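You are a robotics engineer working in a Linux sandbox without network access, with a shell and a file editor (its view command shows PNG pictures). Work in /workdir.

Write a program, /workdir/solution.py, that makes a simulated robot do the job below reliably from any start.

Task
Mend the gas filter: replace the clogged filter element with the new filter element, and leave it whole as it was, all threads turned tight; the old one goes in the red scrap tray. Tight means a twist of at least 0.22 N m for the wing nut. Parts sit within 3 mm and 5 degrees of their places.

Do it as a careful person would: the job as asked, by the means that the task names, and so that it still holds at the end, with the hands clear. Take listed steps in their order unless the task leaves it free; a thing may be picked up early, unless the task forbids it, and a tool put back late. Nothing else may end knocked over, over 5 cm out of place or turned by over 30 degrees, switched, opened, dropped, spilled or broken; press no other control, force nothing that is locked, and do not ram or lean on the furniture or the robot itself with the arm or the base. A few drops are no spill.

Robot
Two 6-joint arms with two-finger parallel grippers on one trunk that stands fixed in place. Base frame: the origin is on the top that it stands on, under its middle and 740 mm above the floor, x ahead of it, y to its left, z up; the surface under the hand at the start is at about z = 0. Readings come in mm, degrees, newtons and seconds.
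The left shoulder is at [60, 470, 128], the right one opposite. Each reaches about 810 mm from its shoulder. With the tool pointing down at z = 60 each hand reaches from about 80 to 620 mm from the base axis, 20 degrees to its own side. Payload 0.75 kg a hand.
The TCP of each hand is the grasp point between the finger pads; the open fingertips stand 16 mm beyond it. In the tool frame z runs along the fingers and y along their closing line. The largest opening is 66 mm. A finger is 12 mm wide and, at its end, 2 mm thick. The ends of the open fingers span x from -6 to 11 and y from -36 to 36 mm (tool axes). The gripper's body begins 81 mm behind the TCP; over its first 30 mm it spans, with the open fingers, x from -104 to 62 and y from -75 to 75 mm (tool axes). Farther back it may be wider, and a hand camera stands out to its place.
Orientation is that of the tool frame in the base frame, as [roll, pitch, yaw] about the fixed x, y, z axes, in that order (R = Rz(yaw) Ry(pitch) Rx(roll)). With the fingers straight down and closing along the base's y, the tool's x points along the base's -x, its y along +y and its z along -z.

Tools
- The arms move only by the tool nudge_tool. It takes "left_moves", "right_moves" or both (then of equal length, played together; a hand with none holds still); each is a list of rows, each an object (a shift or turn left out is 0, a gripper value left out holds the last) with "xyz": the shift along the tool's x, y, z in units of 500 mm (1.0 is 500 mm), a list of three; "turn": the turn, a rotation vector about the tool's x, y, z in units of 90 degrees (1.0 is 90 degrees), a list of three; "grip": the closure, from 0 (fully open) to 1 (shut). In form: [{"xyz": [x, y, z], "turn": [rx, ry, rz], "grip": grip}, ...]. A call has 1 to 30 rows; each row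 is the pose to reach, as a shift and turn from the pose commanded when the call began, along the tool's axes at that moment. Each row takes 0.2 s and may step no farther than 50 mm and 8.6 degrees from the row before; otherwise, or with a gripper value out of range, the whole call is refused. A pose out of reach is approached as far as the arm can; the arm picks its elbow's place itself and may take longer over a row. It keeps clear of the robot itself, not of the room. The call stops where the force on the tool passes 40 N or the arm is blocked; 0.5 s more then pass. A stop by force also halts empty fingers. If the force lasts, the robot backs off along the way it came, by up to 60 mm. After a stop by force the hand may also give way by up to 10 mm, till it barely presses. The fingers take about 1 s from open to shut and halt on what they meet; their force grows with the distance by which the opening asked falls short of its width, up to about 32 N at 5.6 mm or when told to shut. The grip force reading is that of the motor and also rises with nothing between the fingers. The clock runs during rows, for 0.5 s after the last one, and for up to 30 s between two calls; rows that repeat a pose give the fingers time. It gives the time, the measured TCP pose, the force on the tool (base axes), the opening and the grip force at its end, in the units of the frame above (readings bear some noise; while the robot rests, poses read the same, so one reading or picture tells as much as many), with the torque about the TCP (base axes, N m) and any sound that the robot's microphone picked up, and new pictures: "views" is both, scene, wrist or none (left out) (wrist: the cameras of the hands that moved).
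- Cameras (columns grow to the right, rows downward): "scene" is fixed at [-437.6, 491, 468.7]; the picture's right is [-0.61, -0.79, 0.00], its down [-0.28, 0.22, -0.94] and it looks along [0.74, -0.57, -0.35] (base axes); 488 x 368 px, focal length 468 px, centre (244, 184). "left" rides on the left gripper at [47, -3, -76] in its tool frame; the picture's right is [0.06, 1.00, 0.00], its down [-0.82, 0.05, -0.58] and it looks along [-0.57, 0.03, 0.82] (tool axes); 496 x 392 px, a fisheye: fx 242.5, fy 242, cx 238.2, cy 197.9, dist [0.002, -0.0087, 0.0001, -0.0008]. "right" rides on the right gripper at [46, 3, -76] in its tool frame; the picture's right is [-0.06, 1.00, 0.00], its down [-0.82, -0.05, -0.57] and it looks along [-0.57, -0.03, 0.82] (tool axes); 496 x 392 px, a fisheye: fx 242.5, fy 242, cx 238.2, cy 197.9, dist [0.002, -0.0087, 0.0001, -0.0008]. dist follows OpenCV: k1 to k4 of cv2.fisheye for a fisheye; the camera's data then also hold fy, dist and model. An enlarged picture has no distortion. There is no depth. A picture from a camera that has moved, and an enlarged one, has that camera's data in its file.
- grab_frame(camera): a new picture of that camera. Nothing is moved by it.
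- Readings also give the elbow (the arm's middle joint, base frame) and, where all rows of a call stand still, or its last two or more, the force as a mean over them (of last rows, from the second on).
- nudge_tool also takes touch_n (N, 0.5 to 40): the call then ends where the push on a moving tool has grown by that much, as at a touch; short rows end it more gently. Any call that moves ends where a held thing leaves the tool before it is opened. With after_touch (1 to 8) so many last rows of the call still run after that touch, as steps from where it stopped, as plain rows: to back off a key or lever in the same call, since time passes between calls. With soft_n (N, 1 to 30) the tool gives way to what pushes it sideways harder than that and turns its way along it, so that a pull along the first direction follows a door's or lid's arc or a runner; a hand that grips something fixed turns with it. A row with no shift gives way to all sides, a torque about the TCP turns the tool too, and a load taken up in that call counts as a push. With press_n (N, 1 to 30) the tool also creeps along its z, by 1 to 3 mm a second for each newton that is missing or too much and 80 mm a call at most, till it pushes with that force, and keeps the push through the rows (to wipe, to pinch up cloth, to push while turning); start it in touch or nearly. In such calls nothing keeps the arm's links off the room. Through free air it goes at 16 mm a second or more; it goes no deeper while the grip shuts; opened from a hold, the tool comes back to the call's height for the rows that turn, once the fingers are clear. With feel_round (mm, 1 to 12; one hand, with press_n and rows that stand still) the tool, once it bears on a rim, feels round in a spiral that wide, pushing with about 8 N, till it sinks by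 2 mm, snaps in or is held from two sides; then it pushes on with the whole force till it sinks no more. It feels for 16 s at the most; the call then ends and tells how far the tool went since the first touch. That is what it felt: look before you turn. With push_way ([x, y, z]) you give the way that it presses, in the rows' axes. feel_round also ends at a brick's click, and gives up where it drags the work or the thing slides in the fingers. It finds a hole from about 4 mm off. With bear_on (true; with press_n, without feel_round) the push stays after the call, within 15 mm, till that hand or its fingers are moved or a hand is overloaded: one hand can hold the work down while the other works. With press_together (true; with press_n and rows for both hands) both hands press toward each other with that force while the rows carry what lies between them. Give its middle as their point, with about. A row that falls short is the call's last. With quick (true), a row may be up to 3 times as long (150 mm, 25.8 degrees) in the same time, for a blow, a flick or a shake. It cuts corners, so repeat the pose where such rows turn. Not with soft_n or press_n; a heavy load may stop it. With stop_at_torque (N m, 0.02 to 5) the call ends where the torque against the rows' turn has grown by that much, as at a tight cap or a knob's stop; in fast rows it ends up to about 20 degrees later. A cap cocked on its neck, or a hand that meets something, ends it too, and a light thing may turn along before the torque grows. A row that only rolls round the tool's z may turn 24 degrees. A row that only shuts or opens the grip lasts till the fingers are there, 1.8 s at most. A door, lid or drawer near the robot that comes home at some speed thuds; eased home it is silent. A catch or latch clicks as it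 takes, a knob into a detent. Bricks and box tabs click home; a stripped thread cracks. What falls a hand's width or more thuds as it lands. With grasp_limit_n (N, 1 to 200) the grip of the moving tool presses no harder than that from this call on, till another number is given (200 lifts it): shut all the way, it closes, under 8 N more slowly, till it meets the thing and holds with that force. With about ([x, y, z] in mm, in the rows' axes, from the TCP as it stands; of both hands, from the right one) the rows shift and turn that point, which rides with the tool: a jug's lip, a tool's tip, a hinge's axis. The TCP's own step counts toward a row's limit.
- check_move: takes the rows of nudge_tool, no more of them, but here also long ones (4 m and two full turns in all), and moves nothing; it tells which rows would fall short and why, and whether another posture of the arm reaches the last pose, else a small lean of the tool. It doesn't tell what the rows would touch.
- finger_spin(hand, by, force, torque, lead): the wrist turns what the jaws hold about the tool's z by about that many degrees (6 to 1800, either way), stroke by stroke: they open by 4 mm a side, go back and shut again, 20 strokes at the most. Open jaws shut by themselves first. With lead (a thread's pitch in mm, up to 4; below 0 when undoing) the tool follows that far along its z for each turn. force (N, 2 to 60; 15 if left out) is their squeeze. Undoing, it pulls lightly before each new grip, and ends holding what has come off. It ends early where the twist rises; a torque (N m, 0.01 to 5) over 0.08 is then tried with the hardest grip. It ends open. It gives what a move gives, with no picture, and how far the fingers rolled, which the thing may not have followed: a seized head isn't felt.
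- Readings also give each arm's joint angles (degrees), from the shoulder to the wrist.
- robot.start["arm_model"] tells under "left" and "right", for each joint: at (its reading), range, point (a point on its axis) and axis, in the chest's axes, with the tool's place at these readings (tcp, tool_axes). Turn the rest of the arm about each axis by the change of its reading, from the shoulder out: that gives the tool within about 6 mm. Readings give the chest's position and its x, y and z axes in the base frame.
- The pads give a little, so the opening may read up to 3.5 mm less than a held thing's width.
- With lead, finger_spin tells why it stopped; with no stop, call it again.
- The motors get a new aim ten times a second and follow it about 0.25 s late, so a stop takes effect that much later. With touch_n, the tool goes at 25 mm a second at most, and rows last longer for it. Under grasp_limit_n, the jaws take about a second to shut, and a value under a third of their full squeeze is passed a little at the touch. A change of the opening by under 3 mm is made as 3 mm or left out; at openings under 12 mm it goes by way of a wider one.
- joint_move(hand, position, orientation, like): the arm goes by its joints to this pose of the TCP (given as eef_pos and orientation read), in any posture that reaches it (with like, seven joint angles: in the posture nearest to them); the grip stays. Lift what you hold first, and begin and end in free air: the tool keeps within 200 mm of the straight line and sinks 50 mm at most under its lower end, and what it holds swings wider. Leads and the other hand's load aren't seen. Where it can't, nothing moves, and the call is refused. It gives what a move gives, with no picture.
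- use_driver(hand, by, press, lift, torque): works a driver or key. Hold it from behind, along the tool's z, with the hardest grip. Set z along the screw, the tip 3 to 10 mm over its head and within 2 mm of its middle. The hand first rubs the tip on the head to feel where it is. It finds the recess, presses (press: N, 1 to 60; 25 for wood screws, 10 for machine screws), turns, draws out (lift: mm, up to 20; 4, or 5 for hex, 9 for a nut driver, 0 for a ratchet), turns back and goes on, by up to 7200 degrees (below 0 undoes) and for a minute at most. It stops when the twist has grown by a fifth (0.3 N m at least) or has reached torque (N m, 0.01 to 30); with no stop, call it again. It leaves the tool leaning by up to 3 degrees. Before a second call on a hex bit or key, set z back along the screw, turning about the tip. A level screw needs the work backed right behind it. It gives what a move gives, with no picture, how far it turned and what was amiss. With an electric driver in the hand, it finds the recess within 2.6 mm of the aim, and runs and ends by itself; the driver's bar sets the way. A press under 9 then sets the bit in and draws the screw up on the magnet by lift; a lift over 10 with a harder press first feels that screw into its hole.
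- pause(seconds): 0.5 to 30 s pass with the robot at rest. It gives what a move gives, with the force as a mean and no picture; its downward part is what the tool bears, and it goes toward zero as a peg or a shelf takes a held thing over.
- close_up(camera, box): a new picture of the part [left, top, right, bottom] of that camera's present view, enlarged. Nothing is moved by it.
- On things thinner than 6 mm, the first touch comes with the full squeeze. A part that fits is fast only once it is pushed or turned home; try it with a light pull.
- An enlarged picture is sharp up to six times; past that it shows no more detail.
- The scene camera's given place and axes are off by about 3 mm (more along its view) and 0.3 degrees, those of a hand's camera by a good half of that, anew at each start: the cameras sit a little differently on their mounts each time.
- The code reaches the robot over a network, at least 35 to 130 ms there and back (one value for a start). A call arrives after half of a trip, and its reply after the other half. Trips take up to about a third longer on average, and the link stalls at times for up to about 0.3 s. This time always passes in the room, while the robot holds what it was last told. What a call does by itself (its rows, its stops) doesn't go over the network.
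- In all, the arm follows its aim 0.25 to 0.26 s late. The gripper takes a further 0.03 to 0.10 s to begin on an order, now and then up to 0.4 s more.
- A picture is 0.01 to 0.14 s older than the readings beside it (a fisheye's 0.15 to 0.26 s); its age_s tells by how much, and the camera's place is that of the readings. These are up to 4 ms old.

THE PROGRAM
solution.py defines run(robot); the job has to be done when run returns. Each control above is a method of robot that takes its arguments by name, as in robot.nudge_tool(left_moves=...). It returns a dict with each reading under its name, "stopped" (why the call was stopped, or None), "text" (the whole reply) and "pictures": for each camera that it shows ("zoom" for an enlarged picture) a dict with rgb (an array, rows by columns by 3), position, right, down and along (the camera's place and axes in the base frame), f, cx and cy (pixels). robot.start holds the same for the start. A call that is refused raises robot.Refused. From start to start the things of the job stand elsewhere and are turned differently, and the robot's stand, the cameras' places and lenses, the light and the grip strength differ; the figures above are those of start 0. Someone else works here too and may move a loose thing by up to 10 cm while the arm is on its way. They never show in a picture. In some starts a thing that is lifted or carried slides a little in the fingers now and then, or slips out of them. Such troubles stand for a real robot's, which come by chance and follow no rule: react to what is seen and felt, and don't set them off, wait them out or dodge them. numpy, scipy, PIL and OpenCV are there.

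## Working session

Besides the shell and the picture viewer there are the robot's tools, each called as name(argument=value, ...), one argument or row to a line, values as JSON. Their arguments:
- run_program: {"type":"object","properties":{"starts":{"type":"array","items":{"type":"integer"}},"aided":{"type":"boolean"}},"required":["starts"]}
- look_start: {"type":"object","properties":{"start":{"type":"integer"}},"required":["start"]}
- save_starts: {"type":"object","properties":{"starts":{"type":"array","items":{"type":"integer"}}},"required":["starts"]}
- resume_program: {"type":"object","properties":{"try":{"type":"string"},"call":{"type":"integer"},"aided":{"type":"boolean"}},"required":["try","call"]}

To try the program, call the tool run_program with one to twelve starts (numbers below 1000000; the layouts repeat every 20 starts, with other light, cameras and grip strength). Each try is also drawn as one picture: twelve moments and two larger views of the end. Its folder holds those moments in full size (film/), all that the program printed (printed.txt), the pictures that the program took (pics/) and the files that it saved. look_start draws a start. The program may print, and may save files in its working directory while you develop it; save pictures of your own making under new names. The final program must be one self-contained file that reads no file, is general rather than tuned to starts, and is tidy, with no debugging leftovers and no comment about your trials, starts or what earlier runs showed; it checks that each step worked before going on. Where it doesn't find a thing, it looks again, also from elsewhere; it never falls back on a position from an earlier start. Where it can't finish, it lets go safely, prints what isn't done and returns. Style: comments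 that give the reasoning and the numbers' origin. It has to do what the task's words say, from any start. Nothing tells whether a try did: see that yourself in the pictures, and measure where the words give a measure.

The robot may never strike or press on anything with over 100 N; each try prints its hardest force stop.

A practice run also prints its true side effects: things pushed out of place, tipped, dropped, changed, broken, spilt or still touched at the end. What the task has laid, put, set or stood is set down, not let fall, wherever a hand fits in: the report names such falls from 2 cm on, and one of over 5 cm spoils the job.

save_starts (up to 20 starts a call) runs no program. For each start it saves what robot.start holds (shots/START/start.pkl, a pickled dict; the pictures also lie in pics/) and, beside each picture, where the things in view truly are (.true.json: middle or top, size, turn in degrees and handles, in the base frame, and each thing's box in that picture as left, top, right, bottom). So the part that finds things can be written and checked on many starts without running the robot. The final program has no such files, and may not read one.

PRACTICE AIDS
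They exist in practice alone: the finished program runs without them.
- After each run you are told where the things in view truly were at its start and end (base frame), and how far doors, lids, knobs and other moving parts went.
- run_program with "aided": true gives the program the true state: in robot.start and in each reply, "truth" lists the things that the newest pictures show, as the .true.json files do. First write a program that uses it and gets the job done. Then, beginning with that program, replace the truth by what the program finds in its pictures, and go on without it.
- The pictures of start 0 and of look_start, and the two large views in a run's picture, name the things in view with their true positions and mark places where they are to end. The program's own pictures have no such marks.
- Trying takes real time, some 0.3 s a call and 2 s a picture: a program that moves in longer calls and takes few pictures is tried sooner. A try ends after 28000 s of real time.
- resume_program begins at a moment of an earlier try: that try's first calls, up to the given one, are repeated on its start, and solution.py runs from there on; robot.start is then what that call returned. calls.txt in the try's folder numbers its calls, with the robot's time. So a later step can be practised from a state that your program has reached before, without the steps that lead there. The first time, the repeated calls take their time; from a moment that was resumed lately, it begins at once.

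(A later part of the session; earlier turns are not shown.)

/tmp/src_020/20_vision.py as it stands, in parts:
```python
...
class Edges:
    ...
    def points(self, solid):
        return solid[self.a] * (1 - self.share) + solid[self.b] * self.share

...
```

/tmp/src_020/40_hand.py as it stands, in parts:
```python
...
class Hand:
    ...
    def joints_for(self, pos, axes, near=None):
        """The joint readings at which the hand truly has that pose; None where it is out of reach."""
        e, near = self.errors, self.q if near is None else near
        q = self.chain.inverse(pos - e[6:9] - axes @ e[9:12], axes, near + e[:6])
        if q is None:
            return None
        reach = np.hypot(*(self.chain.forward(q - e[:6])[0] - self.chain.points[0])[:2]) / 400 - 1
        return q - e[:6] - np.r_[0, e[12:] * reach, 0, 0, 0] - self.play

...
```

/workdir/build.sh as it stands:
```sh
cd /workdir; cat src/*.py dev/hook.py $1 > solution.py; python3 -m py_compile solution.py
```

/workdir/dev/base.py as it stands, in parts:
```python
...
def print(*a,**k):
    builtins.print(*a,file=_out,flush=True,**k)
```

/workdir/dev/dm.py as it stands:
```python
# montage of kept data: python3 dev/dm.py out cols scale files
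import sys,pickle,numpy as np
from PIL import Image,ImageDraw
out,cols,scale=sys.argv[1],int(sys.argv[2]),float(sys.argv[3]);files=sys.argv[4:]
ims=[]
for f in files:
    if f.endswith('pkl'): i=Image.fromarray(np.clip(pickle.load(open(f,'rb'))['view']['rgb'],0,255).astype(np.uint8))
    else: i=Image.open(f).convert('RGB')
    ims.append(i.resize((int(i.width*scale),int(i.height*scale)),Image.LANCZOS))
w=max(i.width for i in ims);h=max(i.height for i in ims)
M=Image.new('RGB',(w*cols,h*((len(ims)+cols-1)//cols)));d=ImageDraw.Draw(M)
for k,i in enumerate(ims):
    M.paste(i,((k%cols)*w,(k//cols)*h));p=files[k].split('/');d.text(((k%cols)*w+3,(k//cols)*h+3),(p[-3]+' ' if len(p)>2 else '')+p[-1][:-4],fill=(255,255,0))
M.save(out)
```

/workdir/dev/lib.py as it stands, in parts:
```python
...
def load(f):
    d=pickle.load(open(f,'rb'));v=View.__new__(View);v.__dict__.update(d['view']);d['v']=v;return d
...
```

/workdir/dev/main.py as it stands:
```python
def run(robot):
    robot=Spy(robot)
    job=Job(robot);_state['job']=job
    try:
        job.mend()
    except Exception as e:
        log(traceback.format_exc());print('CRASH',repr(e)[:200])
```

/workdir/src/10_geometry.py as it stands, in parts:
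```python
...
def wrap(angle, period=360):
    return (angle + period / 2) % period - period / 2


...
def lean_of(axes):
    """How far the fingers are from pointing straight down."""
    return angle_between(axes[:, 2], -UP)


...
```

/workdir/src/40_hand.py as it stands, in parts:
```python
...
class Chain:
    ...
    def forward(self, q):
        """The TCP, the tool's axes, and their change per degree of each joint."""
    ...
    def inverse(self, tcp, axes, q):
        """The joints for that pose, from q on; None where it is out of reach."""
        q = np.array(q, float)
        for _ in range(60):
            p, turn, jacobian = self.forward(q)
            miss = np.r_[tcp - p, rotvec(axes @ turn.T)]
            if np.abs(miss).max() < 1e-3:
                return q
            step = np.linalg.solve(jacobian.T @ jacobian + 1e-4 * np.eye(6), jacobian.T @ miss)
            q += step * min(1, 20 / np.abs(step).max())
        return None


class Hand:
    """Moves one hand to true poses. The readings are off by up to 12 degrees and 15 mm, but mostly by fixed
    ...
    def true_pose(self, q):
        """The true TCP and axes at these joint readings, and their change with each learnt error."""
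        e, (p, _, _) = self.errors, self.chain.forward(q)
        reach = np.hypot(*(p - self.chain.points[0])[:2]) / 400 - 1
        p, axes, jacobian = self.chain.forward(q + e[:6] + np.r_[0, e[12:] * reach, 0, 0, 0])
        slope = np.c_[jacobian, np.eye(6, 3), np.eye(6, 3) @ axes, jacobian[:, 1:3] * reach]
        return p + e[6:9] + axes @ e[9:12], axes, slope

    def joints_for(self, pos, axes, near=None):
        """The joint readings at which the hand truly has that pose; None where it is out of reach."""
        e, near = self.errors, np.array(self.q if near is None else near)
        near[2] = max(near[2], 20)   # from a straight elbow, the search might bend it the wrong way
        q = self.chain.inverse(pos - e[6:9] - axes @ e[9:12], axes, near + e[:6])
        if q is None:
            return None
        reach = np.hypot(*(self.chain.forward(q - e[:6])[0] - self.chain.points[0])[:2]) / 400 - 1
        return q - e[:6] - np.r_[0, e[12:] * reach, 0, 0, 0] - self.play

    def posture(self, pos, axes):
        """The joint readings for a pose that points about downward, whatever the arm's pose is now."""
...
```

run_program(
  starts=[131,132,133,134,135,136,137,138,139,140,141,142],
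)

```text
start 131: the program ran to its end; ended at 751 s after 570 calls; force stops 0; side effects: none; picture: runs/030_start131/film.png
truly, at the start (base frame, mm): new filter element middle [72.0, -127.0, 16.0], turned 34.0 degrees; filter bowl middle [270.0, -60.0, 77.0], turned -90.0 degrees; red fibre washer middle [270.0, -60.0, 101.0], turned -90.0 degrees; wing nut middle [270.0, -60.0, 112.0], turned -90.0 degrees; scrap top [175.0, 186.0, 4.0], turned -91.0 degrees; leaflet middle [530.0, -71.0, 133.0], turned -84.0 degrees; washer stand middle [330.0, -300.0, 13.0], turned -90.0 degrees; red scrap tray middle [175.0, 186.0, 15.0], turned -91.0 degrees
truly, at the end (base frame, mm): new filter element middle [269.0, -60.0, 70.0], turned 35.0 degrees; filter bowl middle [270.0, -60.0, 77.0], turned -91.0 degrees; red fibre washer middle [270.0, -60.0, 101.0], turned -90.0 degrees; wing nut middle [270.0, -60.0, 112.0], turned -18.0 degrees; clogged filter element middle [175.0, 183.0, 20.0], turned -53.0 degrees; scrap top [175.0, 186.0, 4.0], turned -91.0 degrees; washer stand middle [331.0, -300.0, 13.0], turned -90.0 degrees; leaflet middle [530.0, -71.0, 133.0], turned -84.0 degrees; red scrap tray middle [175.0, 186.0, 15.0], turned -91.0 degrees
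The wing nut is tight, with a twist of about 0.41 N m.
The filter is mended.

start 132: the program ran to its end; ended at 799 s after 616 calls; force stops 0; side effects: none; picture: runs/030_start132/film.png
truly, at the start (base frame, mm): new filter element middle [264.0, -180.0, 16.0], turned 39.0 degrees; filter bowl middle [170.0, -160.0, 77.0], turned -90.0 degrees; wing nut middle [170.0, -160.0, 112.0], turned -90.0 degrees; scrap top [126.0, 131.0, 4.0], turned -76.0 degrees; pipe tee middle [561.0, 400.0, 24.0], turned -65.0 degrees; washer stand middle [230.0, -400.0, 13.0], turned -90.0 degrees; leaflet middle [446.0, -144.0, 133.0], turned -103.0 degrees; length of timber middle [560.0, -620.0, 19.0], turned -94.0 degrees
truly, at the end (base frame, mm): filter bowl middle [171.0, -160.0, 77.0], turned -89.0 degrees; red fibre washer middle [170.0, -159.0, 101.0], turned -93.0 degrees; wing nut middle [170.0, -160.0, 112.0], turned -6.0 degrees; clogged filter element middle [127.0, 135.0, 20.0], turned -112.0 degrees; scrap top [126.0, 131.0, 4.0], turned -76.0 degrees; washer stand middle [230.0, -400.0, 13.0], turned -90.0 degrees; pipe tee middle [561.0, 400.0, 24.0], turned -65.0 degrees; leaflet middle [446.0, -144.0, 133.0], turned -103.0 degrees; red scrap tray middle [126.0, 131.0, 15.0], turned -76.0 degrees
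The wing nut is tight, with a twist of about 0.37 N m.
The filter is mended.

start 133: the program ran to its end; ended at 803 s after 636 calls; force stops 2, the hardest at 40 N; side effects: none; picture: runs/030_start133/film.png
truly, at the start (base frame, mm): new filter element middle [366.0, -23.0, 16.0], turned -163.0 degrees; filter bowl middle [270.0, -60.0, 77.0], turned -90.0 degrees; red fibre washer middle [270.0, -60.0, 101.0], turned -90.0 degrees; wing nut middle [270.0, -60.0, 112.0], turned -90.0 degrees; scrap top [212.0, 194.0, 4.0], turned -123.0 degrees; leaflet middle [538.0, -78.0, 133.0], turned -92.0 degrees; red scrap tray middle [212.0, 194.0, 15.0], turned -123.0 degrees; washer stand middle [330.0, -300.0, 13.0], turned -90.0 degrees
truly, at the end (base frame, mm): new filter element middle [271.0, -60.0, 70.0], turned 38.0 degrees; filter bowl middle [271.0, -60.0, 77.0], turned -90.0 degrees; red fibre washer middle [271.0, -60.0, 101.0], turned -83.0 degrees; wing nut middle [270.0, -60.0, 112.0], turned -17.0 degrees; clogged filter element middle [219.0, 198.0, 20.0], turned -170.0 degrees; scrap top [212.0, 194.0, 4.0], turned -123.0 degrees; washer stand middle [330.0, -300.0, 13.0], turned -90.0 degrees; leaflet middle [538.0, -78.0, 133.0], turned -92.0 degrees; red scrap tray middle [212.0, 194.0, 15.0], turned -123.0 degrees
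The wing nut is tight, with a twist of about 0.37 N m.
The filter is mended.

start 134: the program ran to its end; ended at 763 s after 631 calls; force stops 0; side effects: none; picture: runs/030_start134/film.png
truly, at the start (base frame, mm): new filter element middle [227.0, -148.0, 16.0], turned -49.0 degrees; filter bowl middle [270.0, 40.0, 77.0], turned -90.0 degrees; red fibre washer middle [270.0, 40.0, 101.0], turned -90.0 degrees; wing nut middle [270.0, 40.0, 112.0], turned -90.0 degrees; scrap top [139.0, 223.0, 4.0], turned -122.0 degrees; washer stand middle [330.0, -200.0, 13.0], turned -90.0 degrees; leaflet middle [568.0, 137.0, 133.0], turned -73.0 degrees; red scrap tray middle [139.0, 223.0, 15.0], turned -122.0 degrees
truly, at the end (base frame, mm): new filter element middle [270.0, 40.0, 70.0], turned -51.0 degrees; filter bowl middle [270.0, 41.0, 77.0], turned -90.0 degrees; red fibre washer middle [270.0, 41.0, 101.0], turned -89.0 degrees; wing nut middle [270.0, 40.0, 112.0], turned -9.0 degrees; clogged filter element middle [138.0, 227.0, 20.0], turned -17.0 degrees; scrap top [139.0, 222.0, 4.0], turned -122.0 degrees; washer stand middle [328.0, -199.0, 13.0], turned -90.0 degrees; leaflet middle [568.0, 137.0, 133.0], turned -73.0 degrees; red scrap tray middle [139.0, 222.0, 15.0], turned -122.0 degrees
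The wing nut is tight, with a twist of about 0.36 N m.
The filter is mended.

start 135: the program ran to its end; ended at 766 s after 604 calls; force stops 0; side effects: none; picture: runs/030_start135/film.png
truly, at the start (base frame, mm): new filter element middle [145.0, -307.0, 16.0], turned -49.0 degrees; filter bowl middle [220.0, -160.0, 77.0], turned -90.0 degrees; red fibre washer middle [220.0, -160.0, 101.0], turned -90.0 degrees; wing nut middle [220.0, -160.0, 112.0], turned -90.0 degrees; scrap top [203.0, 117.0, 4.0], turned -124.0 degrees; washer stand middle [280.0, -400.0, 13.0], turned -90.0 degrees; pipe tee middle [611.0, 400.0, 24.0], turned -65.0 degrees; leaflet middle [517.0, -107.0, 133.0], turned -81.0 degrees
truly, at the end (base frame, mm): filter bowl middle [220.0, -160.0, 77.0], turned -90.0 degrees; red fibre washer middle [220.0, -160.0, 101.0], turned -84.0 degrees; wing nut middle [220.0, -160.0, 112.0], turned -12.0 degrees; clogged filter element middle [203.0, 123.0, 20.0], turned -151.0 degrees; scrap top [203.0, 117.0, 4.0], turned -124.0 degrees; washer stand middle [280.0, -400.0, 13.0], turned -90.0 degrees; leaflet middle [517.0, -107.0, 133.0], turned -81.0 degrees; red scrap tray middle [203.0, 117.0, 15.0], turned -124.0 degrees; pipe tee middle [611.0, 400.0, 24.0], turned -65.0 degrees
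The wing nut is tight, with a twist of about 0.38 N m.
The filter is mended.

start 136: the program ran to its end; ended at 705 s after 569 calls; force stops 0; side effects: none; picture: runs/030_start136/film.png
truly, at the start (base frame, mm): new filter element middle [224.0, -190.0, 16.0], turned -145.0 degrees; filter bowl middle [270.0, -60.0, 77.0], turned -90.0 degrees; red fibre washer middle [270.0, -60.0, 101.0], turned -90.0 degrees; wing nut middle [270.0, -60.0, 112.0], turned -90.0 degrees; scrap top [169.0, 193.0, 4.0], turned -117.0 degrees; washer stand middle [330.0, -300.0, 13.0], turned -90.0 degrees; red scrap tray middle [169.0, 193.0, 15.0], turned -117.0 degrees; leaflet middle [521.0, -48.0, 133.0], turned -99.0 degrees
truly, at the end (base frame, mm): new filter element middle [270.0, -60.0, 70.0], turned -127.0 degrees; filter bowl middle [270.0, -60.0, 77.0], turned -94.0 degrees; red fibre washer middle [270.0, -59.0, 101.0], turned -177.0 degrees; wing nut middle [270.0, -60.0, 112.0], turned -7.0 degrees; clogged filter element middle [172.0, 192.0, 20.0], turned -167.0 degrees; scrap top [169.0, 192.0, 4.0], turned -117.0 degrees; washer stand middle [330.0, -300.0, 13.0], turned -90.0 degrees; leaflet middle [521.0, -48.0, 133.0], turned -99.0 degrees; red scrap tray middle [169.0, 192.0, 15.0], turned -117.0 degrees
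The wing nut is tight, with a twist of about 0.37 N m.
The filter is mended.

start 137: the program ran to its end; ended at 700 s after 549 calls; force stops 0; side effects: none; picture: runs/030_start137/film.png
truly, at the start (base frame, mm): new filter element middle [107.0, -307.0, 16.0], turned 17.0 degrees; filter bowl middle [270.0, -160.0, 77.0], turned -90.0 degrees; red fibre washer middle [270.0, -160.0, 101.0], turned -90.0 degrees; wing nut middle [270.0, -160.0, 112.0], turned -90.0 degrees; scrap top [145.0, 128.0, 4.0], turned -110.0 degrees; washer stand middle [330.0, -400.0, 13.0], turned -90.0 degrees; leaflet middle [456.0, -126.0, 133.0], turned -87.0 degrees
truly, at the end (base frame, mm): filter bowl middle [270.0, -160.0, 77.0], turned -90.0 degrees; red fibre washer middle [271.0, -159.0, 101.0], turned -86.0 degrees; wing nut middle [270.0, -160.0, 112.0], turned -18.0 degrees; clogged filter element middle [142.0, 129.0, 20.0], turned -109.0 degrees; scrap top [146.0, 128.0, 4.0], turned -110.0 degrees; leaflet middle [456.0, -126.0, 133.0], turned -87.0 degrees; washer stand middle [329.0, -400.0, 13.0], turned -90.0 degrees
The wing nut is tight, with a twist of about 0.37 N m.
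The filter is mended.

start 138: the program ran to its end; ended at 706 s after 568 calls; force stops 0; side effects: none; picture: runs/030_start138/film.png
truly, at the start (base frame, mm): new filter element middle [321.0, -61.0, 16.0], turned -103.0 degrees; filter bowl middle [220.0, -110.0, 77.0], turned -90.0 degrees; red fibre washer middle [220.0, -110.0, 101.0], turned -90.0 degrees; wing nut middle [220.0, -110.0, 112.0], turned -90.0 degrees; scrap top [117.0, 151.0, 4.0], turned -60.0 degrees; washer stand middle [280.0, -350.0, 13.0], turned -90.0 degrees; leaflet middle [518.0, -42.0, 133.0], turned -108.0 degrees; red scrap tray middle [117.0, 151.0, 15.0], turned -60.0 degrees
truly, at the end (base frame, mm): new filter element middle [220.0, -110.0, 70.0], turned -149.0 degrees; filter bowl middle [220.0, -110.0, 77.0], turned -90.0 degrees; red fibre washer middle [220.0, -110.0, 101.0], turned -90.0 degrees; wing nut middle [220.0, -110.0, 112.0], turned -12.0 degrees; clogged filter element middle [120.0, 150.0, 20.0], turned -66.0 degrees; scrap top [117.0, 151.0, 4.0], turned -60.0 degrees; washer stand middle [279.0, -351.0, 13.0], turned -90.0 degrees; leaflet middle [518.0, -42.0, 133.0], turned -108.0 degrees; red scrap tray middle [117.0, 151.0, 15.0], turned -60.0 degrees; pipe tee middle [611.0, 450.0, 24.0], turned -65.0 degrees
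The wing nut is tight, with a twist of about 0.40 N m.
The filter is mended.

start 139: the program ran to its end; ended at 663 s after 557 calls; force stops 0; side effects: none; picture: runs/030_start139/film.png
truly, at the start (base frame, mm): new filter element middle [212.0, -302.0, 16.0], turned 105.0 degrees; filter bowl middle [220.0, -160.0, 77.0], turned -90.0 degrees; red fibre washer middle [220.0, -160.0, 101.0], turned -90.0 degrees; wing nut middle [220.0, -160.0, 112.0], turned -90.0 degrees; scrap top [131.0, 130.0, 4.0], turned -118.0 degrees; washer stand middle [280.0, -400.0, 13.0], turned -90.0 degrees; pipe tee middle [610.0, 400.0, 24.0], turned -65.0 degrees
truly, at the end (base frame, mm): filter bowl middle [221.0, -160.0, 77.0], turned -90.0 degrees; red fibre washer middle [220.0, -159.0, 101.0], turned -134.0 degrees; wing nut middle [220.0, -160.0, 112.0], turned -11.0 degrees; clogged filter element middle [133.0, 139.0, 20.0], turned -108.0 degrees; scrap top [131.0, 130.0, 4.0], turned -118.0 degrees; washer stand middle [279.0, -399.0, 13.0], turned -90.0 degrees; leaflet middle [533.0, -38.0, 133.0], turned -69.0 degrees; pipe tee middle [610.0, 400.0, 24.0], turned -65.0 degrees
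The wing nut is tight, with a twist of about 0.37 N m.
The filter is mended.

start 140: the program ran to its end; ended at 767 s after 605 calls; force stops 0; side effects: none; picture: runs/030_start140/film.png
truly, at the start (base frame, mm): new filter element middle [367.0, -25.0, 16.0], turned 37.0 degrees; filter bowl middle [270.0, -60.0, 77.0], turned -90.0 degrees; red fibre washer middle [270.0, -60.0, 101.0], turned -90.0 degrees; wing nut middle [270.0, -60.0, 112.0], turned -90.0 degrees; scrap top [159.0, 147.0, 4.0], turned -82.0 degrees; leaflet middle [546.0, 30.0, 133.0], turned -78.0 degrees; washer stand middle [330.0, -300.0, 13.0], turned -90.0 degrees; red scrap tray middle [159.0, 147.0, 15.0], turned -82.0 degrees
truly, at the end (base frame, mm): new filter element middle [270.0, -60.0, 70.0], turned 18.0 degrees; filter bowl middle [270.0, -59.0, 77.0], turned -86.0 degrees; red fibre washer middle [270.0, -60.0, 101.0], turned -92.0 degrees; wing nut middle [270.0, -60.0, 112.0], turned -18.0 degrees; clogged filter element middle [156.0, 144.0, 20.0], turned -91.0 degrees; scrap top [159.0, 147.0, 4.0], turned -82.0 degrees; washer stand middle [330.0, -300.0, 13.0], turned -90.0 degrees; leaflet middle [546.0, 30.0, 133.0], turned -78.0 degrees; red scrap tray middle [159.0, 147.0, 15.0], turned -82.0 degrees
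The wing nut is tight, with a twist of about 0.37 N m.
The filter is mended.

start 141: the program ran to its end; ended at 367 s after 287 calls; force stops 0; side effects: none; picture: runs/030_start141/film.png
truly, at the start (base frame, mm): new filter element middle [173.0, -227.0, 16.0], turned -140.0 degrees; filter bowl middle [170.0, -60.0, 77.0], turned -90.0 degrees; red fibre washer middle [170.0, -60.0, 101.0], turned -90.0 degrees; wing nut middle [170.0, -60.0, 112.0], turned -90.0 degrees; scrap top [102.0, 165.0, 4.0], turned -111.0 degrees; leaflet middle [421.0, -52.0, 133.0], turned -88.0 degrees; washer stand middle [230.0, -300.0, 13.0], turned -90.0 degrees; red scrap tray middle [102.0, 165.0, 15.0], turned -111.0 degrees
truly, at the end (base frame, mm): new filter element middle [173.0, -227.0, 16.0], turned -140.0 degrees; filter bowl middle [94.0, -253.0, 23.0], turned -88.0 degrees; red fibre washer middle [229.0, -300.0, 23.0], turned -87.0 degrees; wing nut middle [61.0, -176.0, 10.0], turned 139.0 degrees; clogged filter element middle [256.0, -191.0, 16.0], turned 92.0 degrees; scrap top [102.0, 165.0, 4.0], turned -111.0 degrees; washer stand middle [230.0, -300.0, 13.0], turned -90.0 degrees; leaflet middle [421.0, -52.0, 133.0], turned -88.0 degrees; red scrap tray middle [102.0, 165.0, 15.0], turned -111.0 degrees; pipe tee middle [561.0, 500.0, 24.0], turned -65.0 degrees
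Stopped: a place is out of reach. Not done: put the clogged element in the scrap tray; put the new element in; put the bowl back; put the washer back; screw the wing nut on tight.

start 142: the program ran to its end; ended at 678 s after 546 calls; force stops 0; side effects: none; picture: runs/030_start142/film.png
truly, at the start (base frame, mm): new filter element middle [169.0, -346.0, 16.0], turned 70.0 degrees; filter bowl middle [220.0, -160.0, 77.0], turned -90.0 degrees; red fibre washer middle [220.0, -160.0, 101.0], turned -90.0 degrees; wing nut middle [220.0, -160.0, 112.0], turned -90.0 degrees; scrap top [194.0, 79.0, 4.0], turned -115.0 degrees; washer stand middle [280.0, -400.0, 13.0], turned -90.0 degrees; pipe tee middle [611.0, 400.0, 24.0], turned -65.0 degrees
truly, at the end (base frame, mm): filter bowl middle [220.0, -160.0, 77.0], turned -91.0 degrees; red fibre washer middle [220.0, -161.0, 101.0], turned -91.0 degrees; wing nut middle [220.0, -160.0, 112.0], turned -17.0 degrees; clogged filter element middle [197.0, 88.0, 20.0], turned -90.0 degrees; scrap top [194.0, 79.0, 4.0], turned -115.0 degrees; washer stand middle [279.0, -400.0, 13.0], turned -90.0 degrees; leaflet middle [511.0, -67.0, 133.0], turned -71.0 degrees; red scrap tray middle [194.0, 79.0, 15.0], turned -115.0 degrees; pipe tee middle [611.0, 400.0, 24.0], turned -65.0 degrees
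The wing nut is tight, with a twist of about 0.41 N m.
The filter is mended.
```

```bash
cd /workdir && cp solution.py keep/final_v2.py && rm -rf keep/src_v2 && cp -r src keep/src_v2 && tail -30 runs/030_start141/calls.txt | tr '\n' ';'; sh build.sh dev/main.py
```

```text
258 323.8 s nudge_tool;259 324.6 s nudge_tool;260 325.4 s nudge_tool;261 326.2 s nudge_tool;262 327.2 s pause;263 327.3 s close_up;264 329.1 s nudge_tool;265 329.9 s nudge_tool;266 331.0 s pause;267 331.0 s grab_frame;268 332.6 s nudge_tool;269 333.3 s nudge_tool;270 334.1 s nudge_tool;271 338.1 s nudge_tool;272 339.2 s pause;273 339.2 s grab_frame;274 339.5 s check_move;275 342.7 s nudge_tool;276 345.9 s nudge_tool;277 347.4 s nudge_tool;278 352.0 s nudge_tool;279 353.8 s nudge_tool;280 355.4 s nudge_tool;281 356.2 s nudge_tool;282 357.2 s nudge_tool;283 359.4 s nudge_tool;284 360.1 s nudge_tool;285 360.9 s nudge_tool;286 364.1 s nudge_tool;287 367.3 s nudge_tool;
```

run_program(
  starts=[141,133],
)

```text
start 141: the program ran to its end; ended at 369 s after 287 calls; force stops 0; side effects: none; picture: runs/031_start141/film.png
truly, at the start (base frame, mm): new filter element middle [173.0, -227.0, 16.0], turned -140.0 degrees; filter bowl middle [170.0, -60.0, 77.0], turned -90.0 degrees; red fibre washer middle [170.0, -60.0, 101.0], turned -90.0 degrees; wing nut middle [170.0, -60.0, 112.0], turned -90.0 degrees; scrap top [102.0, 165.0, 4.0], turned -111.0 degrees; leaflet middle [421.0, -52.0, 133.0], turned -88.0 degrees; washer stand middle [230.0, -300.0, 13.0], turned -90.0 degrees; red scrap tray middle [102.0, 165.0, 15.0], turned -111.0 degrees
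truly, at the end (base frame, mm): new filter element middle [173.0, -227.0, 16.0], turned -140.0 degrees; filter bowl middle [255.0, -196.0, 23.0], turned 93.0 degrees; red fibre washer middle [227.0, -301.0, 23.0], turned -87.0 degrees; wing nut middle [77.0, -190.0, 10.0], turned 159.0 degrees; clogged filter element middle [305.0, -377.0, 16.0], turned -88.0 degrees; scrap top [102.0, 165.0, 4.0], turned -111.0 degrees; washer stand middle [227.0, -302.0, 13.0], turned -90.0 degrees; leaflet middle [421.0, -52.0, 133.0], turned -88.0 degrees; red scrap tray middle [102.0, 165.0, 15.0], turned -111.0 degrees; pipe tee middle [561.0, 500.0, 24.0], turned -65.0 degrees
Stopped: a place is out of reach. Not done: put the clogged element in the scrap tray; put the new element in; put the bowl back; put the washer back; screw the wing nut on tight.

start 133: the program ran to its end; ended at 407 s after 349 calls; force stops 0; side effects: none; picture: runs/031_start133/film.png
truly, at the start (base frame, mm): new filter element middle [366.0, -23.0, 16.0], turned -163.0 degrees; filter bowl middle [270.0, -60.0, 77.0], turned -90.0 degrees; red fibre washer middle [270.0, -60.0, 101.0], turned -90.0 degrees; wing nut middle [270.0, -60.0, 112.0], turned -90.0 degrees; scrap top [212.0, 194.0, 4.0], turned -123.0 degrees; leaflet middle [538.0, -78.0, 133.0], turned -92.0 degrees; red scrap tray middle [212.0, 194.0, 15.0], turned -123.0 degrees; washer stand middle [330.0, -300.0, 13.0], turned -90.0 degrees
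truly, at the end (base frame, mm): new filter element middle [366.0, -23.0, 16.0], turned -163.0 degrees; filter bowl middle [270.0, -60.0, 77.0], turned -90.0 degrees; red fibre washer middle [131.0, -121.0, 2.0], turned -138.0 degrees; wing nut middle [268.0, -217.0, 10.0], turned 153.0 degrees; scrap top [212.0, 194.0, 4.0], turned -123.0 degrees; washer stand middle [330.0, -300.0, 13.0], turned -90.0 degrees; leaflet middle [538.0, -78.0, 133.0], turned -92.0 degrees; red scrap tray middle [212.0, 194.0, 15.0], turned -123.0 degrees
Stopped: the washer would not go onto its stand. Not done: take the washer off; take the bowl off; put the clogged element in the scrap tray; put the new element in; put the bowl back; put the washer back; screw the wing nut on tight.
```

```bash
cd /workdir && grep -n "leaflet\|tray (\|errors" runs/031_start141/dbg.txt | cut -c1-200 | tail -8; awk '/put the clogged/{f=1} f' runs/031_start141/dbg.txt | cut -c1-260 | head -60
```

```text
4:[12] errors [-1.88 -0.93  0.91  1.72  0.67 -1.45 -0.81 14.06 -4.01 -0.01  0.01  0.03 -0.01 -0.05] 
6:[15] errors [-2.65 -0.44  0.4   1.74  0.64 -2.27 -7.19 13.22 -2.72 -0.12  0.15  0.02  0.08  0.04] 
8:[18] errors [-2.73 -0.36  0.23  1.74  0.85 -2.37 -7.79 13.74 -3.06 -0.15 -0.01  0.02  0.14  0.05] 
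10:[22] errors [-2.92 -0.43  0.41  1.68  0.68 -2.55 -9.3  14.3  -2.48 -0.29 -0.08  0.01  0.18  0.09] 
12:[25] errors [-2.9  -0.4   0.44  1.68  0.61 -2.52 -9.23 14.07 -2.12 -0.26 -0.12  0.01  0.11  0.08] 
20:[33]   tray (115.80775451660156, 175.6933135986328) (148.06605529785156, 112.59893798828125) 
24:[43] leaflet 1.33 (array([330, -50,   0]), np.float64(0.0)) 
103:[261]   tray (120.60248565673828, 185.3924560546875) (132.685302734375, 118.69605255126953) 
[237] ===== put the clogged element in the scrap tray 
[242] sight [ 0.04 -0.13  0.16  0.1  -0.07  0.05] [237  28  45  25  27  20  17  12   0] [0.15 0.18 0.11 0.06 0.06 0.03] fits/040_sight.jpg
[250]   shut on clogged element pos [177.99 -51.29  85.04] rot [-0.16  0.02 -2.17] F [ 0.4 -1.7  0.4] T [-0.06 -0.01 -0.01] w 33.2 12.6 q6 77.21 t 316.7 
[257]     [-0.06  0.04  0.93  0.15  0.29 -0.13] [181] [-0.11  0.03  1.    0.16  0.5   2.9 ] [182] 
[257] grip clogged element [-0.06  0.04  0.93  0.15  0.29 -0.13] origin [ 3.12 -0.   31.98] [181] [0.76] [0.06 0.02 0.09 0.12 0.2  1.19] fits/041_grip.jpg data/042_grip.pkl
[261]   tray (120.60248565673828, 185.3924560546875) (132.685302734375, 118.69605255126953) 
[262]   >> check_move None ['every row is in reach'] 
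[262] best_pose -0.2 lean 16.0 score 1.0 1.0 
[266]     [-0.    0.   -0.13  0.01  0.14  1.37] [142] [-0.02 -0.   -0.1  -0.01  0.22  2.18] [145] 
[266] grip clogged element [-0.    0.   -0.13  0.01  0.14  1.37] origin [ 3.16 -0.   31.85] [142] [0.58] [0.05 0.02 0.09 0.12 0.21 1.37] fits/043_grip.jpg data/044_grip.pkl
[268]       miss 2 [-1.63  0.97  7.31] [ 1.  19.3  1.2] [86.18 50.64 38.57 -1.34 71.05 85.75] 
[271]   tray below 0.0 
[271] Traceback (most recent call last):
  File "solution.py", line 1587, in mend
    self.see_through(*todo[0][1:])
    ~~~~~~~~~~~~~~~~^^^^^^^^^^^^^^
  File "solution.py", line 1550, in see_through
    return step()
  File "solution.py", line 1475, in scrap
    self.set_down(floor, axes)
    ~~~~~~~~~~~~~^^^^^^^^^^^^^
  File "solution.py", line 1206, in set_down
    self.move_to(pos + UP * 8, axes, within=4, pace=15)
    ~~~~~~~~~~~~^^^^^^^^^^^^^^^^^^^^^^^^^^^^^^^^^^^^^^^
  File "solution.py", line 843, in move_to
    hand, turn = self.hand, self.turn_to(pos, axes)
                            ~~~~~~~~~~~~^^^^^^^^^^^
  File "solution.py", line 838, in turn_to
    raise Trouble('a place is out of reach')
<run_path>.Trouble: a place is out of reach
 
[271] park [ 295. -375.    0.] 70.71 130.38 
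[277]   >> check_move None ['every row is in reach'] 
[277] best_pose -0.0 lean 0.0 score 35.0 35.0 
[285]       miss 2 [ 1.91  1.24 -6.33] [ 0.5  0.9 -4.2] [ 21.56 -19.33 104.84  -1.78  93.53  21.3 ] 
```

```bash
cd /workdir && awk '/take the washer off/{f=1} f' runs/031_start133/dbg.txt | cut -c1-230 | head -70
```

```text
[170] ===== take the washer off 
[174] sight [ 0.33 -0.14  0.29 -0.01 -0.08 -0.04] [230  30  10  21  31  17  17  11   0] [0.15 0.2  0.11 0.07 0.06 0.03] fits/024_sight.jpg
[180]   shut on washer pos [261.42 -52.93 113.21] rot [ 0.44 -0.05  2.93] F [0.6 1.3 2.7] T [-0.3   0.06  0.03] w 20.9 33.0 q6 59.24 t 237.6 
[184]     [ 0.79 -0.07  0.18 -0.12  0.25  0.06] [157] [ 0.83 -0.06  0.1  -0.11  0.49 -0.13] [159] 
[184] grip washer [ 0.79 -0.07  0.18 -0.12  0.25  0.06] origin [ 4.3  -0.06 13.38] [157] [0.83] [0.05 0.02 0.12 0.24 0.31 1.18] fits/025_grip.jpg data/026_grip.pkl
[190] measure washer stand [ 330.66 -292.99   -2.62    3.14] [-0.24  0.14 -0.26] [87] [0.46] [0.3  0.04 0.26 0.14] fits/027_measure.jpg data/028_measure.pkl
[190]   spot [ 318.86 -292.      0.  ] 0.84 
[190]   spot [351.43 -20.57   0.  ] 0.44 
[192] measure washer stand [ 318.94 -293.59   -2.28    3.11] [ 0.09 -1.59 -2.28] [84] [0.46] [5.99 0.33 0.29 0.15] fits/029_measure.jpg data/030_measure.pkl
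[194] measure washer stand [351.14 -18.37   0.12  10.01] [-0.29  2.2   0.12] [1] [0.01] [ 5.98  4.34  1.18 14.6 ] fits/031_measure.jpg data/032_measure.pkl
[199] survey 0  data/033_survey.pkl
[199]   spot [ 313.43 -286.57    0.  ] 0.4 
[201] measure washer stand [ 313.57 -292.     -1.65    3.17] [ 0.14 -5.43 -1.65] [41] [0.27] [5.99 0.65 0.84 0.54] fits/034_measure.jpg data/035_measure.pkl
[204] survey 1  data/036_survey.pkl
[204]   spot [ 329.71 -292.      0.  ] 0.98 
[204]   spot [356.86 -15.14   0.  ] 0.67 
[204]   spot [ 318.86 -264.86    0.  ] 0.31 
[206] measure washer stand [ 330.23 -293.07   -1.85    2.69] [ 0.52 -1.07 -1.85] [161] [1.] [0.09 0.18 0.38 0.12] fits/037_measure.jpg data/038_measure.pkl
[207]   >> check_move None ['every row is in reach'] 
[207] best_pose -0.0 lean 0.45 score 35.0 35.0 
[211]     [ 0.02  0.06 -0.28 -0.05  0.26 -0.44] [152] [ 0.06  0.06 -0.39 -0.04  0.56 -0.36] [153] 
[211] grip washer [ 0.02  0.06 -0.28 -0.05  0.26 -0.44] origin [ 4.32 -0.   13.1 ] [152] [0.82] [0.05 0.02 0.13 0.24 0.32 1.18] fits/039_grip.jpg data/040_grip.pkl
[213] measure washer stand [ 330.78 -292.99   -1.77   33.54] [0.55 0.08 0.08] [7] [0.04] [0.26 0.22 0.62 0.76] fits/041_measure.jpg data/042_measure.pkl
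[219] measure washer stand [ 330.23 -292.99   -2.53    3.16] [-0.    0.08 -0.68] [89] [0.47] [5.99 0.33 0.26 0.13] fits/043_measure.jpg data/044_measure.pkl
[219]   spot [ 324.29 -297.43    0.  ] 0.84 
[219]   spot [351.43 -20.57   0.  ] 0.44 
[221] measure washer stand [ 325.92 -297.11   -2.68    3.24] [ 1.63  0.32 -2.68] [78] [0.43] [0.05 0.47 0.28 0.14] fits/045_measure.jpg data/046_measure.pkl
[223] measure washer stand [352.53 -19.11   0.09  64.15] [1.1  1.46 0.09] [2] [0.03] [ 0.78  2.38  1.16 19.35] fits/047_measure.jpg data/048_measure.pkl
[229] survey 0  data/049_survey.pkl
[229]   spot [ 313.43 -286.57    0.  ] 0.4 
[231] measure washer stand [ 313.67 -292.06   -1.53    3.06] [ 0.24 -5.49 -1.53] [41] [0.26] [5.99 0.7  0.88 0.57] fits/050_measure.jpg data/051_measure.pkl
[234] survey 1  data/052_survey.pkl
[234]   spot [ 329.71 -292.      0.  ] 0.97 
[234]   spot [351.43  -9.71   0.  ] 0.67 
[234]   spot [ 318.86 -264.86    0.  ] 0.31 
[236] measure washer stand [ 330.   -293.33   -1.86    2.65] [ 0.28 -1.33 -1.86] [162] [1.] [0.09 0.17 0.37 0.12] fits/053_measure.jpg data/054_measure.pkl
[237]   >> check_move None ['every row is in reach'] 
[237] best_pose -0.0 lean 0.63 score 33.5 33.5 
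[241]     [-0.06 -0.01 -0.02  0.01  0.34 -0.73] [150] [-0.01 -0.   -0.15  0.01  0.71 -1.03] [151] 
[241] grip washer [-0.06 -0.01 -0.02  0.01  0.34 -0.73] origin [ 4.27 -0.01 13.08] [150] [0.8] [0.05 0.02 0.13 0.24 0.31 1.2 ] fits/055_grip.jpg data/056_grip.pkl
[243] measure washer stand [ 329.81 -292.79   -1.74   63.15] [-0.19  0.54  0.13] [6] [0.03] [0.22 0.21 0.75 0.72] fits/057_measure.jpg data/058_measure.pkl
[249] measure washer stand [ 329.98 -292.96   -2.12    3.16] [-0.02  0.37 -0.26] [90] [0.47] [5.99 0.33 0.26 0.13] fits/059_measure.jpg data/060_measure.pkl
[249]   spot [ 318.86 -292.      0.  ] 0.84 
[249]   spot [351.43 -20.57   0.  ] 0.44 
[251] measure washer stand [ 318.94 -293.6    -1.94    3.13] [ 0.09 -1.6  -1.94] [83] [0.45] [5.99 0.33 0.28 0.15] fits/061_measure.jpg data/062_measure.pkl
[253] measure washer stand [351.85 -19.1    0.08  70.16] [0.42 1.47 0.08] [4] [0.06] [1.11 2.08 1.16 4.93] fits/063_measure.jpg data/064_measure.pkl
[258] survey 0  data/065_survey.pkl
[258]   spot [ 313.43 -286.57    0.  ] 0.41 
[260] measure washer stand [ 313.64 -291.91   -1.24    3.54] [ 0.21 -5.33 -1.24] [41] [0.27] [5.99 0.73 0.97 0.63] fits/066_measure.jpg data/067_measure.pkl
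[263] survey 1  data/068_survey.pkl
[263]   spot [ 329.71 -292.      0.  ] 0.99 
[263]   spot [356.86 -15.14   0.  ] 0.67 
[263]   spot [ 318.86 -264.86    0.  ] 0.3 
[265] measure washer stand [ 330.23 -293.64   -2.11    2.65] [ 0.52 -1.64 -2.11] [160] [0.99] [0.09 0.17 0.38 0.12] fits/069_measure.jpg data/070_measure.pkl
[266]   >> check_move None ['every row is in reach'] 
[266] best_pose -0.0 lean 0.95 score 33.5 33.5 
[270]     [-0.05  0.   -0.03  0.01  0.13  0.3 ] [152] [-0.03  0.01 -0.08  0.01  0.28  0.42] [152] 
[270] grip washer [-0.05  0.   -0.03  0.01  0.13  0.3 ] origin [ 4.22 -0.01 13.06] [152] [0.81] [0.05 0.02 0.13 0.23 0.31 1.19] fits/071_grip.jpg data/072_grip.pkl
[272] measure washer stand [ 330.06 -293.25   -2.23   31.76] [-0.17  0.39 -0.13] [6] [0.03] [0.81 0.23 1.   2.39] fits/073_measure.jpg data/074_measure.pkl
[278] measure washer stand [ 327.83 -293.26   -2.25    3.11] [-2.4   0.38 -0.14] [94] [0.49] [0.32 0.04 0.25 0.13] fits/075_measure.jpg data/076_measure.pkl
[278]   spot [ 318.86 -292.      0.  ] 0.85 
[278]   spot [351.43 -20.57   0.  ] 0.44 
[280] measure washer stand [ 318.96 -293.78   -2.3     3.18] [ 0.1  -1.78 -2.3 ] [84] [0.45] [5.99 0.34 0.28 0.15] fits/077_measure.jpg data/078_measure.pkl
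[282] measure washer stand [351.38 -19.72   0.04   5.21] [-0.05  0.85  0.04] [1] [0.01] [ 6.    4.33  1.18 15.13] fits/079_measure.jpg data/080_measure.pkl
[284]       miss 2 [-1.44 -2.67  9.1 ] [ 0.3 -0.1  3.4] [ 30.2   -6.32  85.37   4.09 100.31  30.25] 
[289] survey 0  data/081_survey.pkl
[289]   spot [ 313.43 -292.      0.  ] 0.35 
[291] measure washer stand [ 313.45 -292.56   -1.65    2.85] [ 0.02 -0.56 -1.65] [37] [0.24] [5.99 0.69 0.84 0.56] fits/082_measure.jpg data/083_measure.pkl
[295] survey 1  data/084_survey.pkl
[295]   spot [ 329.71 -292.      0.  ] 0.99 
```

```bash
cd /workdir/runs/031_start133 && python3 ../../dev/dm.py /tmp/a.png 3 1 fits/027_measure.jpg fits/037_measure.jpg fits/041_measure.jpg fits/034_measure.jpg fits/029_measure.jpg fits/057_measure.jpg; grep -n "measure washer stand" dbg.txt | head -3 | cut -c1-200
```

```text
17:[33] measure washer stand [360.08  -9.66  -0.06  -1.96] [-2.2   0.05 -0.06] [11] [0.06] [0.87 6.   1.19 1.86] fits/011_measure.jpg data/012_measure.pkl
22:[39] measure washer stand [ 330.89 -293.14   -2.37    2.76] [ 1.18 -1.14 -2.37] [161] [0.99] [0.09 0.18 0.38 0.12] fits/014_measure.jpg data/015_measure.pkl
73:[190] measure washer stand [ 330.66 -292.99   -2.62    3.14] [-0.24  0.14 -0.26] [87] [0.46] [0.3  0.04 0.26 0.14] fits/027_measure.jpg data/028_measure.pkl
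```

View /tmp/a.png

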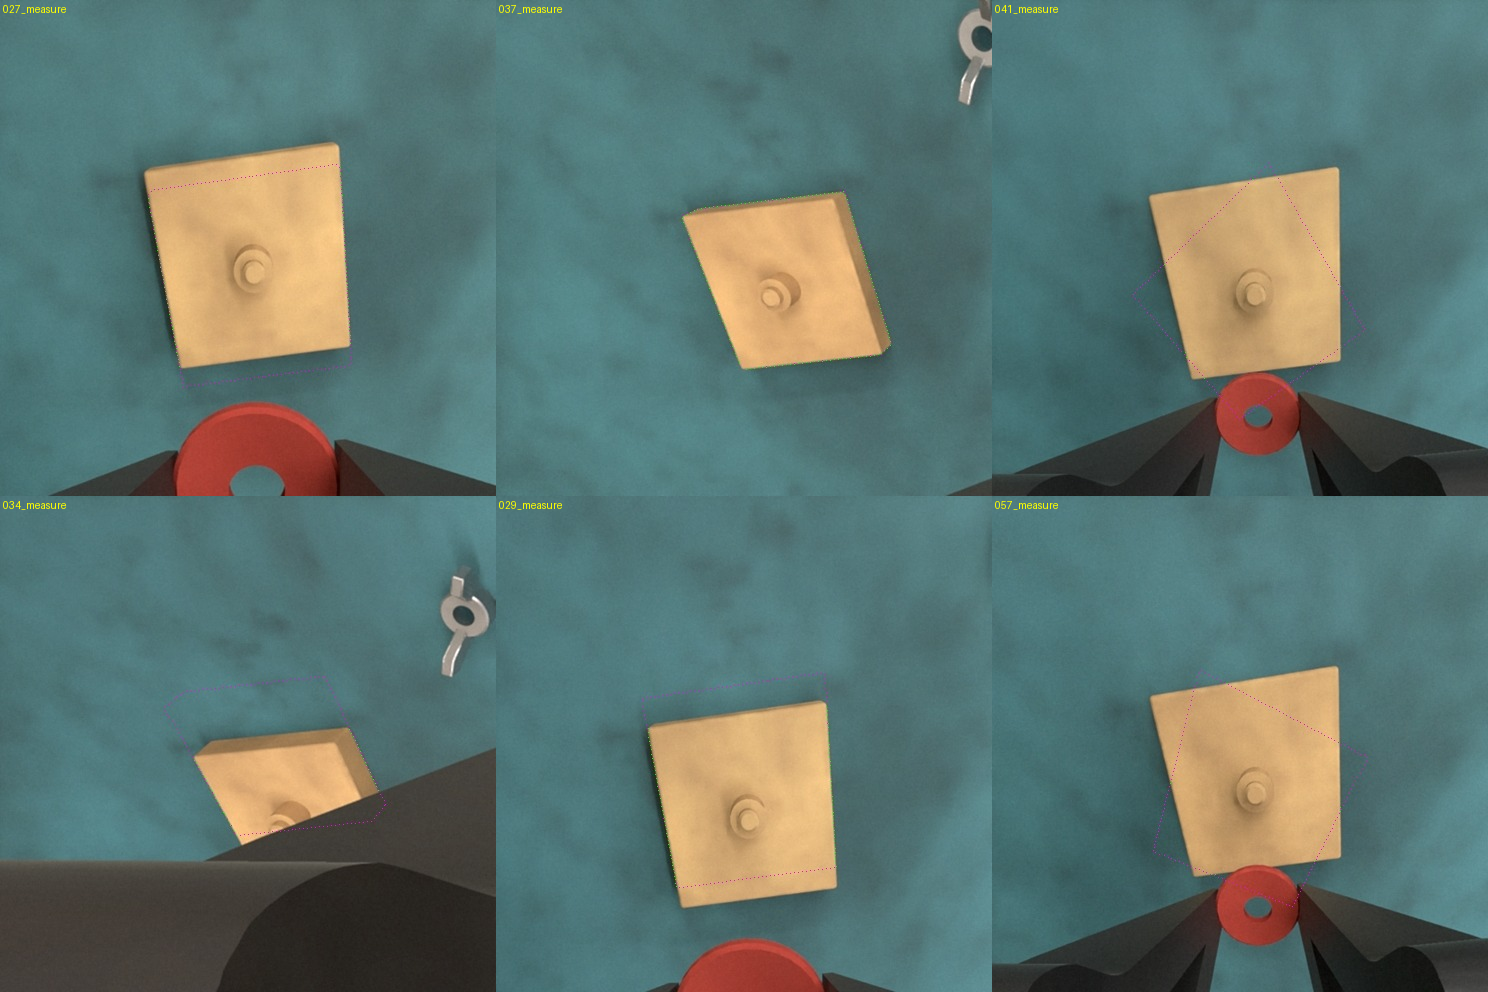

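```bash
cd /workdir && cat dev/lib.py | head -40; cat > /tmp/ik.py <<'E'
import pickle,sys,glob
src=''.join(open(f).read() for f in sorted(glob.glob('/workdir/src/*.py')))
exec(src)
def log(*a,**k): pass
class R: pass
r=R(); r.start=pickle.load(open('/workdir/shots/1/start.pkl','rb'))
h=Hand(r,'right')
h.errors=np.array([-2.9,-0.4,0.44,1.68,0.61,-2.52,-9.23,14.07,-2.12,-0.26,-0.12,0.01,0.11,0.08])
print(h.chain.points, h.chain.limits.T)
rng=np.random.default_rng(0);bad=0;n=0
import time;t=time.time()
for k in range(3000):
    q=np.array([rng.uniform(-10,110),rng.uniform(-20,70),rng.uniform(25,120),rng.uniform(-30,30),rng.uniform(40,120),rng.uniform(-170,170)])
    p,a,_=h.true_pose(q)
    if lean_of(a)>45 or p[2]<0 or p[2]>320: continue
    n+=1
    g=h.posture(p,a)
    if g is None or np.abs(wrap(g-q)).max()>0.5:
        bad+=1
        if bad<12: print(q.round(),None if g is None else g.round(),round(lean_of(a)),p.round())
print(bad,n,time.time()-t)
E
python3 /tmp/ik.py
```

```text
import sys,os,glob,pickle,json
import numpy as np
_src=''.join(open(f).read() for f in sorted(glob.glob('/workdir/src/*.py')))+open('/workdir/dev/hook.py').read()
exec(compile(_src,'src','exec'),globals())
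def load(f):
    d=pickle.load(open(f,'rb'));v=View.__new__(View);v.__dict__.update(d['view']);d['v']=v;return d
def draw(v,solids,scale=2,col=(255,0,255),im=None,crop=None):
    if im is None: im=cv2.resize(np.clip(v.rgb,0,255).astype(np.uint8),None,fx=scale,fy=scale,interpolation=cv2.INTER_CUBIC)
    for V in solids:
        a,b,t=Edges._outline(v,V)
        for p in v.project(V[a]*(1-t)+V[b]*t):
            if np.abs(p).max()<2000: cv2.circle(im,tuple(int(x) for x in np.round((p+.5)*scale-.5)),1 if scale>1 else 0,col,-1)
    return im
def tile(ims,out,cols=3):
    w=max(i.shape[1] for i in ims);h=max(i.shape[0] for i in ims)
    M=np.zeros((h*((len(ims)+cols-1)//cols),w*cols,3),np.uint8)
    for k,i in enumerate(ims): M[(k//cols)*h:(k//cols)*h+i.shape[0],(k%cols)*w:(k%cols)*w+i.shape[1]]=i
    Image.fromarray(M).save(out)
def crop(im,v,P,half,scale):
    u=((v.project(P)[0]+.5)*scale).astype(int);x0=max(u[0]-half,0);y0=max(u[1]-half,0)
    return im[y0:y0+2*half,x0:x0+2*half]
[[  59.9 -469.9   80. ]
 [  59.9 -469.9  128. ]
 [  98.8 -424.5  428. ]
 [ 227.5 -274.2  457.2]
 [ 291.9 -199.1  471.8]
 [ 291.  -200.3  367.1]] [[-175. -104.    2. -175. -105. -175.]
 [ 175.   70.  178.  175.  126.  175.]]
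[101.  67.  26.  22. 118. 155.] None 40 [-90.  20.  17.]
[ 69.  62.  31.  20.  71. -59.] None 26 [252. 162.  17.]
[ 92.  60.  32. -29.  63. -34.] None 36 [143. 213.  51.]
[108.  67.  25. -25.  94. -96.] None 25 [-22. 120.   0.]
[107.  48.  36.  26. 107. -19.] None 30 [-161.   24.  144.]
[101.  45.  32.  26.  71.  44.] None 42 [-129.  167.  218.]
[ 59.  64.  29.  29.  76. 119.] None 31 [319. 122.  16.]
[ 85.  49.  31. -15. 114.  12.] None 19 [163.  41. 146.]
[ 91.  51.  36.   3. 103. -29.] None 12 [55. 77. 88.]
[105.  61.  29.  -2.  55. -67.] None 35 [-100.  232.   63.]
[ 81.  43.  33. -13.  95. -83.] None 14 [200.  91. 187.]
35 1142 1.416205883026123
```

```bash
cd /workdir && python3 - <<'E'
def sub(f,a,b):
    t=open(f).read(); assert t.count(a)==1,(f,a,t.count(a)); open(f,'w').write(t.replace(a,b))
sub('src/40_hand.py','''        e, near = self.errors, np.array(self.q if near is None else near)
        near[2] = max(near[2], 20)   # from a straight elbow, the search might bend it the wrong way
''','''        e, near = self.errors, self.q if near is None else near
''')
sub('src/40_hand.py','''            q += step * min(1, 20 / np.abs(step).max())
''','''            q += step * min(1, 20 / np.abs(step).max())
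            q[2] = max(q[2], 5)   # the elbow bends one way only
''')
E
python3 /tmp/ik.py | tail -8
```

```text
[107.  48.  36.  26. 107. -19.] None 30 [-161.   24.  144.]
[101.  45.  32.  26.  71.  44.] None 42 [-129.  167.  218.]
[ 59.  64.  29.  29.  76. 119.] None 31 [319. 122.  16.]
[ 85.  49.  31. -15. 114.  12.] None 19 [163.  41. 146.]
[ 91.  51.  36.   3. 103. -29.] None 12 [55. 77. 88.]
[105.  61.  29.  -2.  55. -67.] None 35 [-100.  232.   63.]
[ 81.  43.  33. -13.  95. -83.] None 14 [200.  91. 187.]
35 1142 1.4025533199310303
```

```bash
cd /workdir && cat >> /tmp/ik.py <<'E'
print(h.chain.tcp,h.chain.zero,h.chain.axes.round(2))
for q in ([91,51,36,3,103,-29],[86.18,50.64,38.57,-1.34,71.05,85.75],[50,40,36,0,100,0],[50,40,20,0,100,0],[50,40,2,0,100,0]):
    p,a,_=h.true_pose(np.array(q,float)); p2,a2,_=h.chain.forward(np.array(q,float))
    print(np.linalg.norm(p-200*a[:,2]-h.chain.points[1]),np.linalg.norm(p2-200*a2[:,2]-h.chain.points[1]))
E
python3 /tmp/ik.py | tail -12
```

```text
35 1142 1.4383211135864258
[ 290.3 -201.3  272.1] [ 4.942e+01  4.000e-02  8.155e+01 -5.000e-02  9.919e+01  4.911e+01] [[ 0.    0.    1.  ]
 [-0.76  0.65  0.  ]
 [-0.76  0.65  0.  ]
 [ 0.64  0.75  0.15]
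 [-0.76  0.65 -0.  ]
 [-0.01 -0.01 -1.  ]]
604.3011153175814 591.8022996092049
600.0362993643901 588.6893093113533
594.3786826967983 591.7964417217655
606.4891875946099 604.0899112068444
606.0177812138304 603.8640263869008
```

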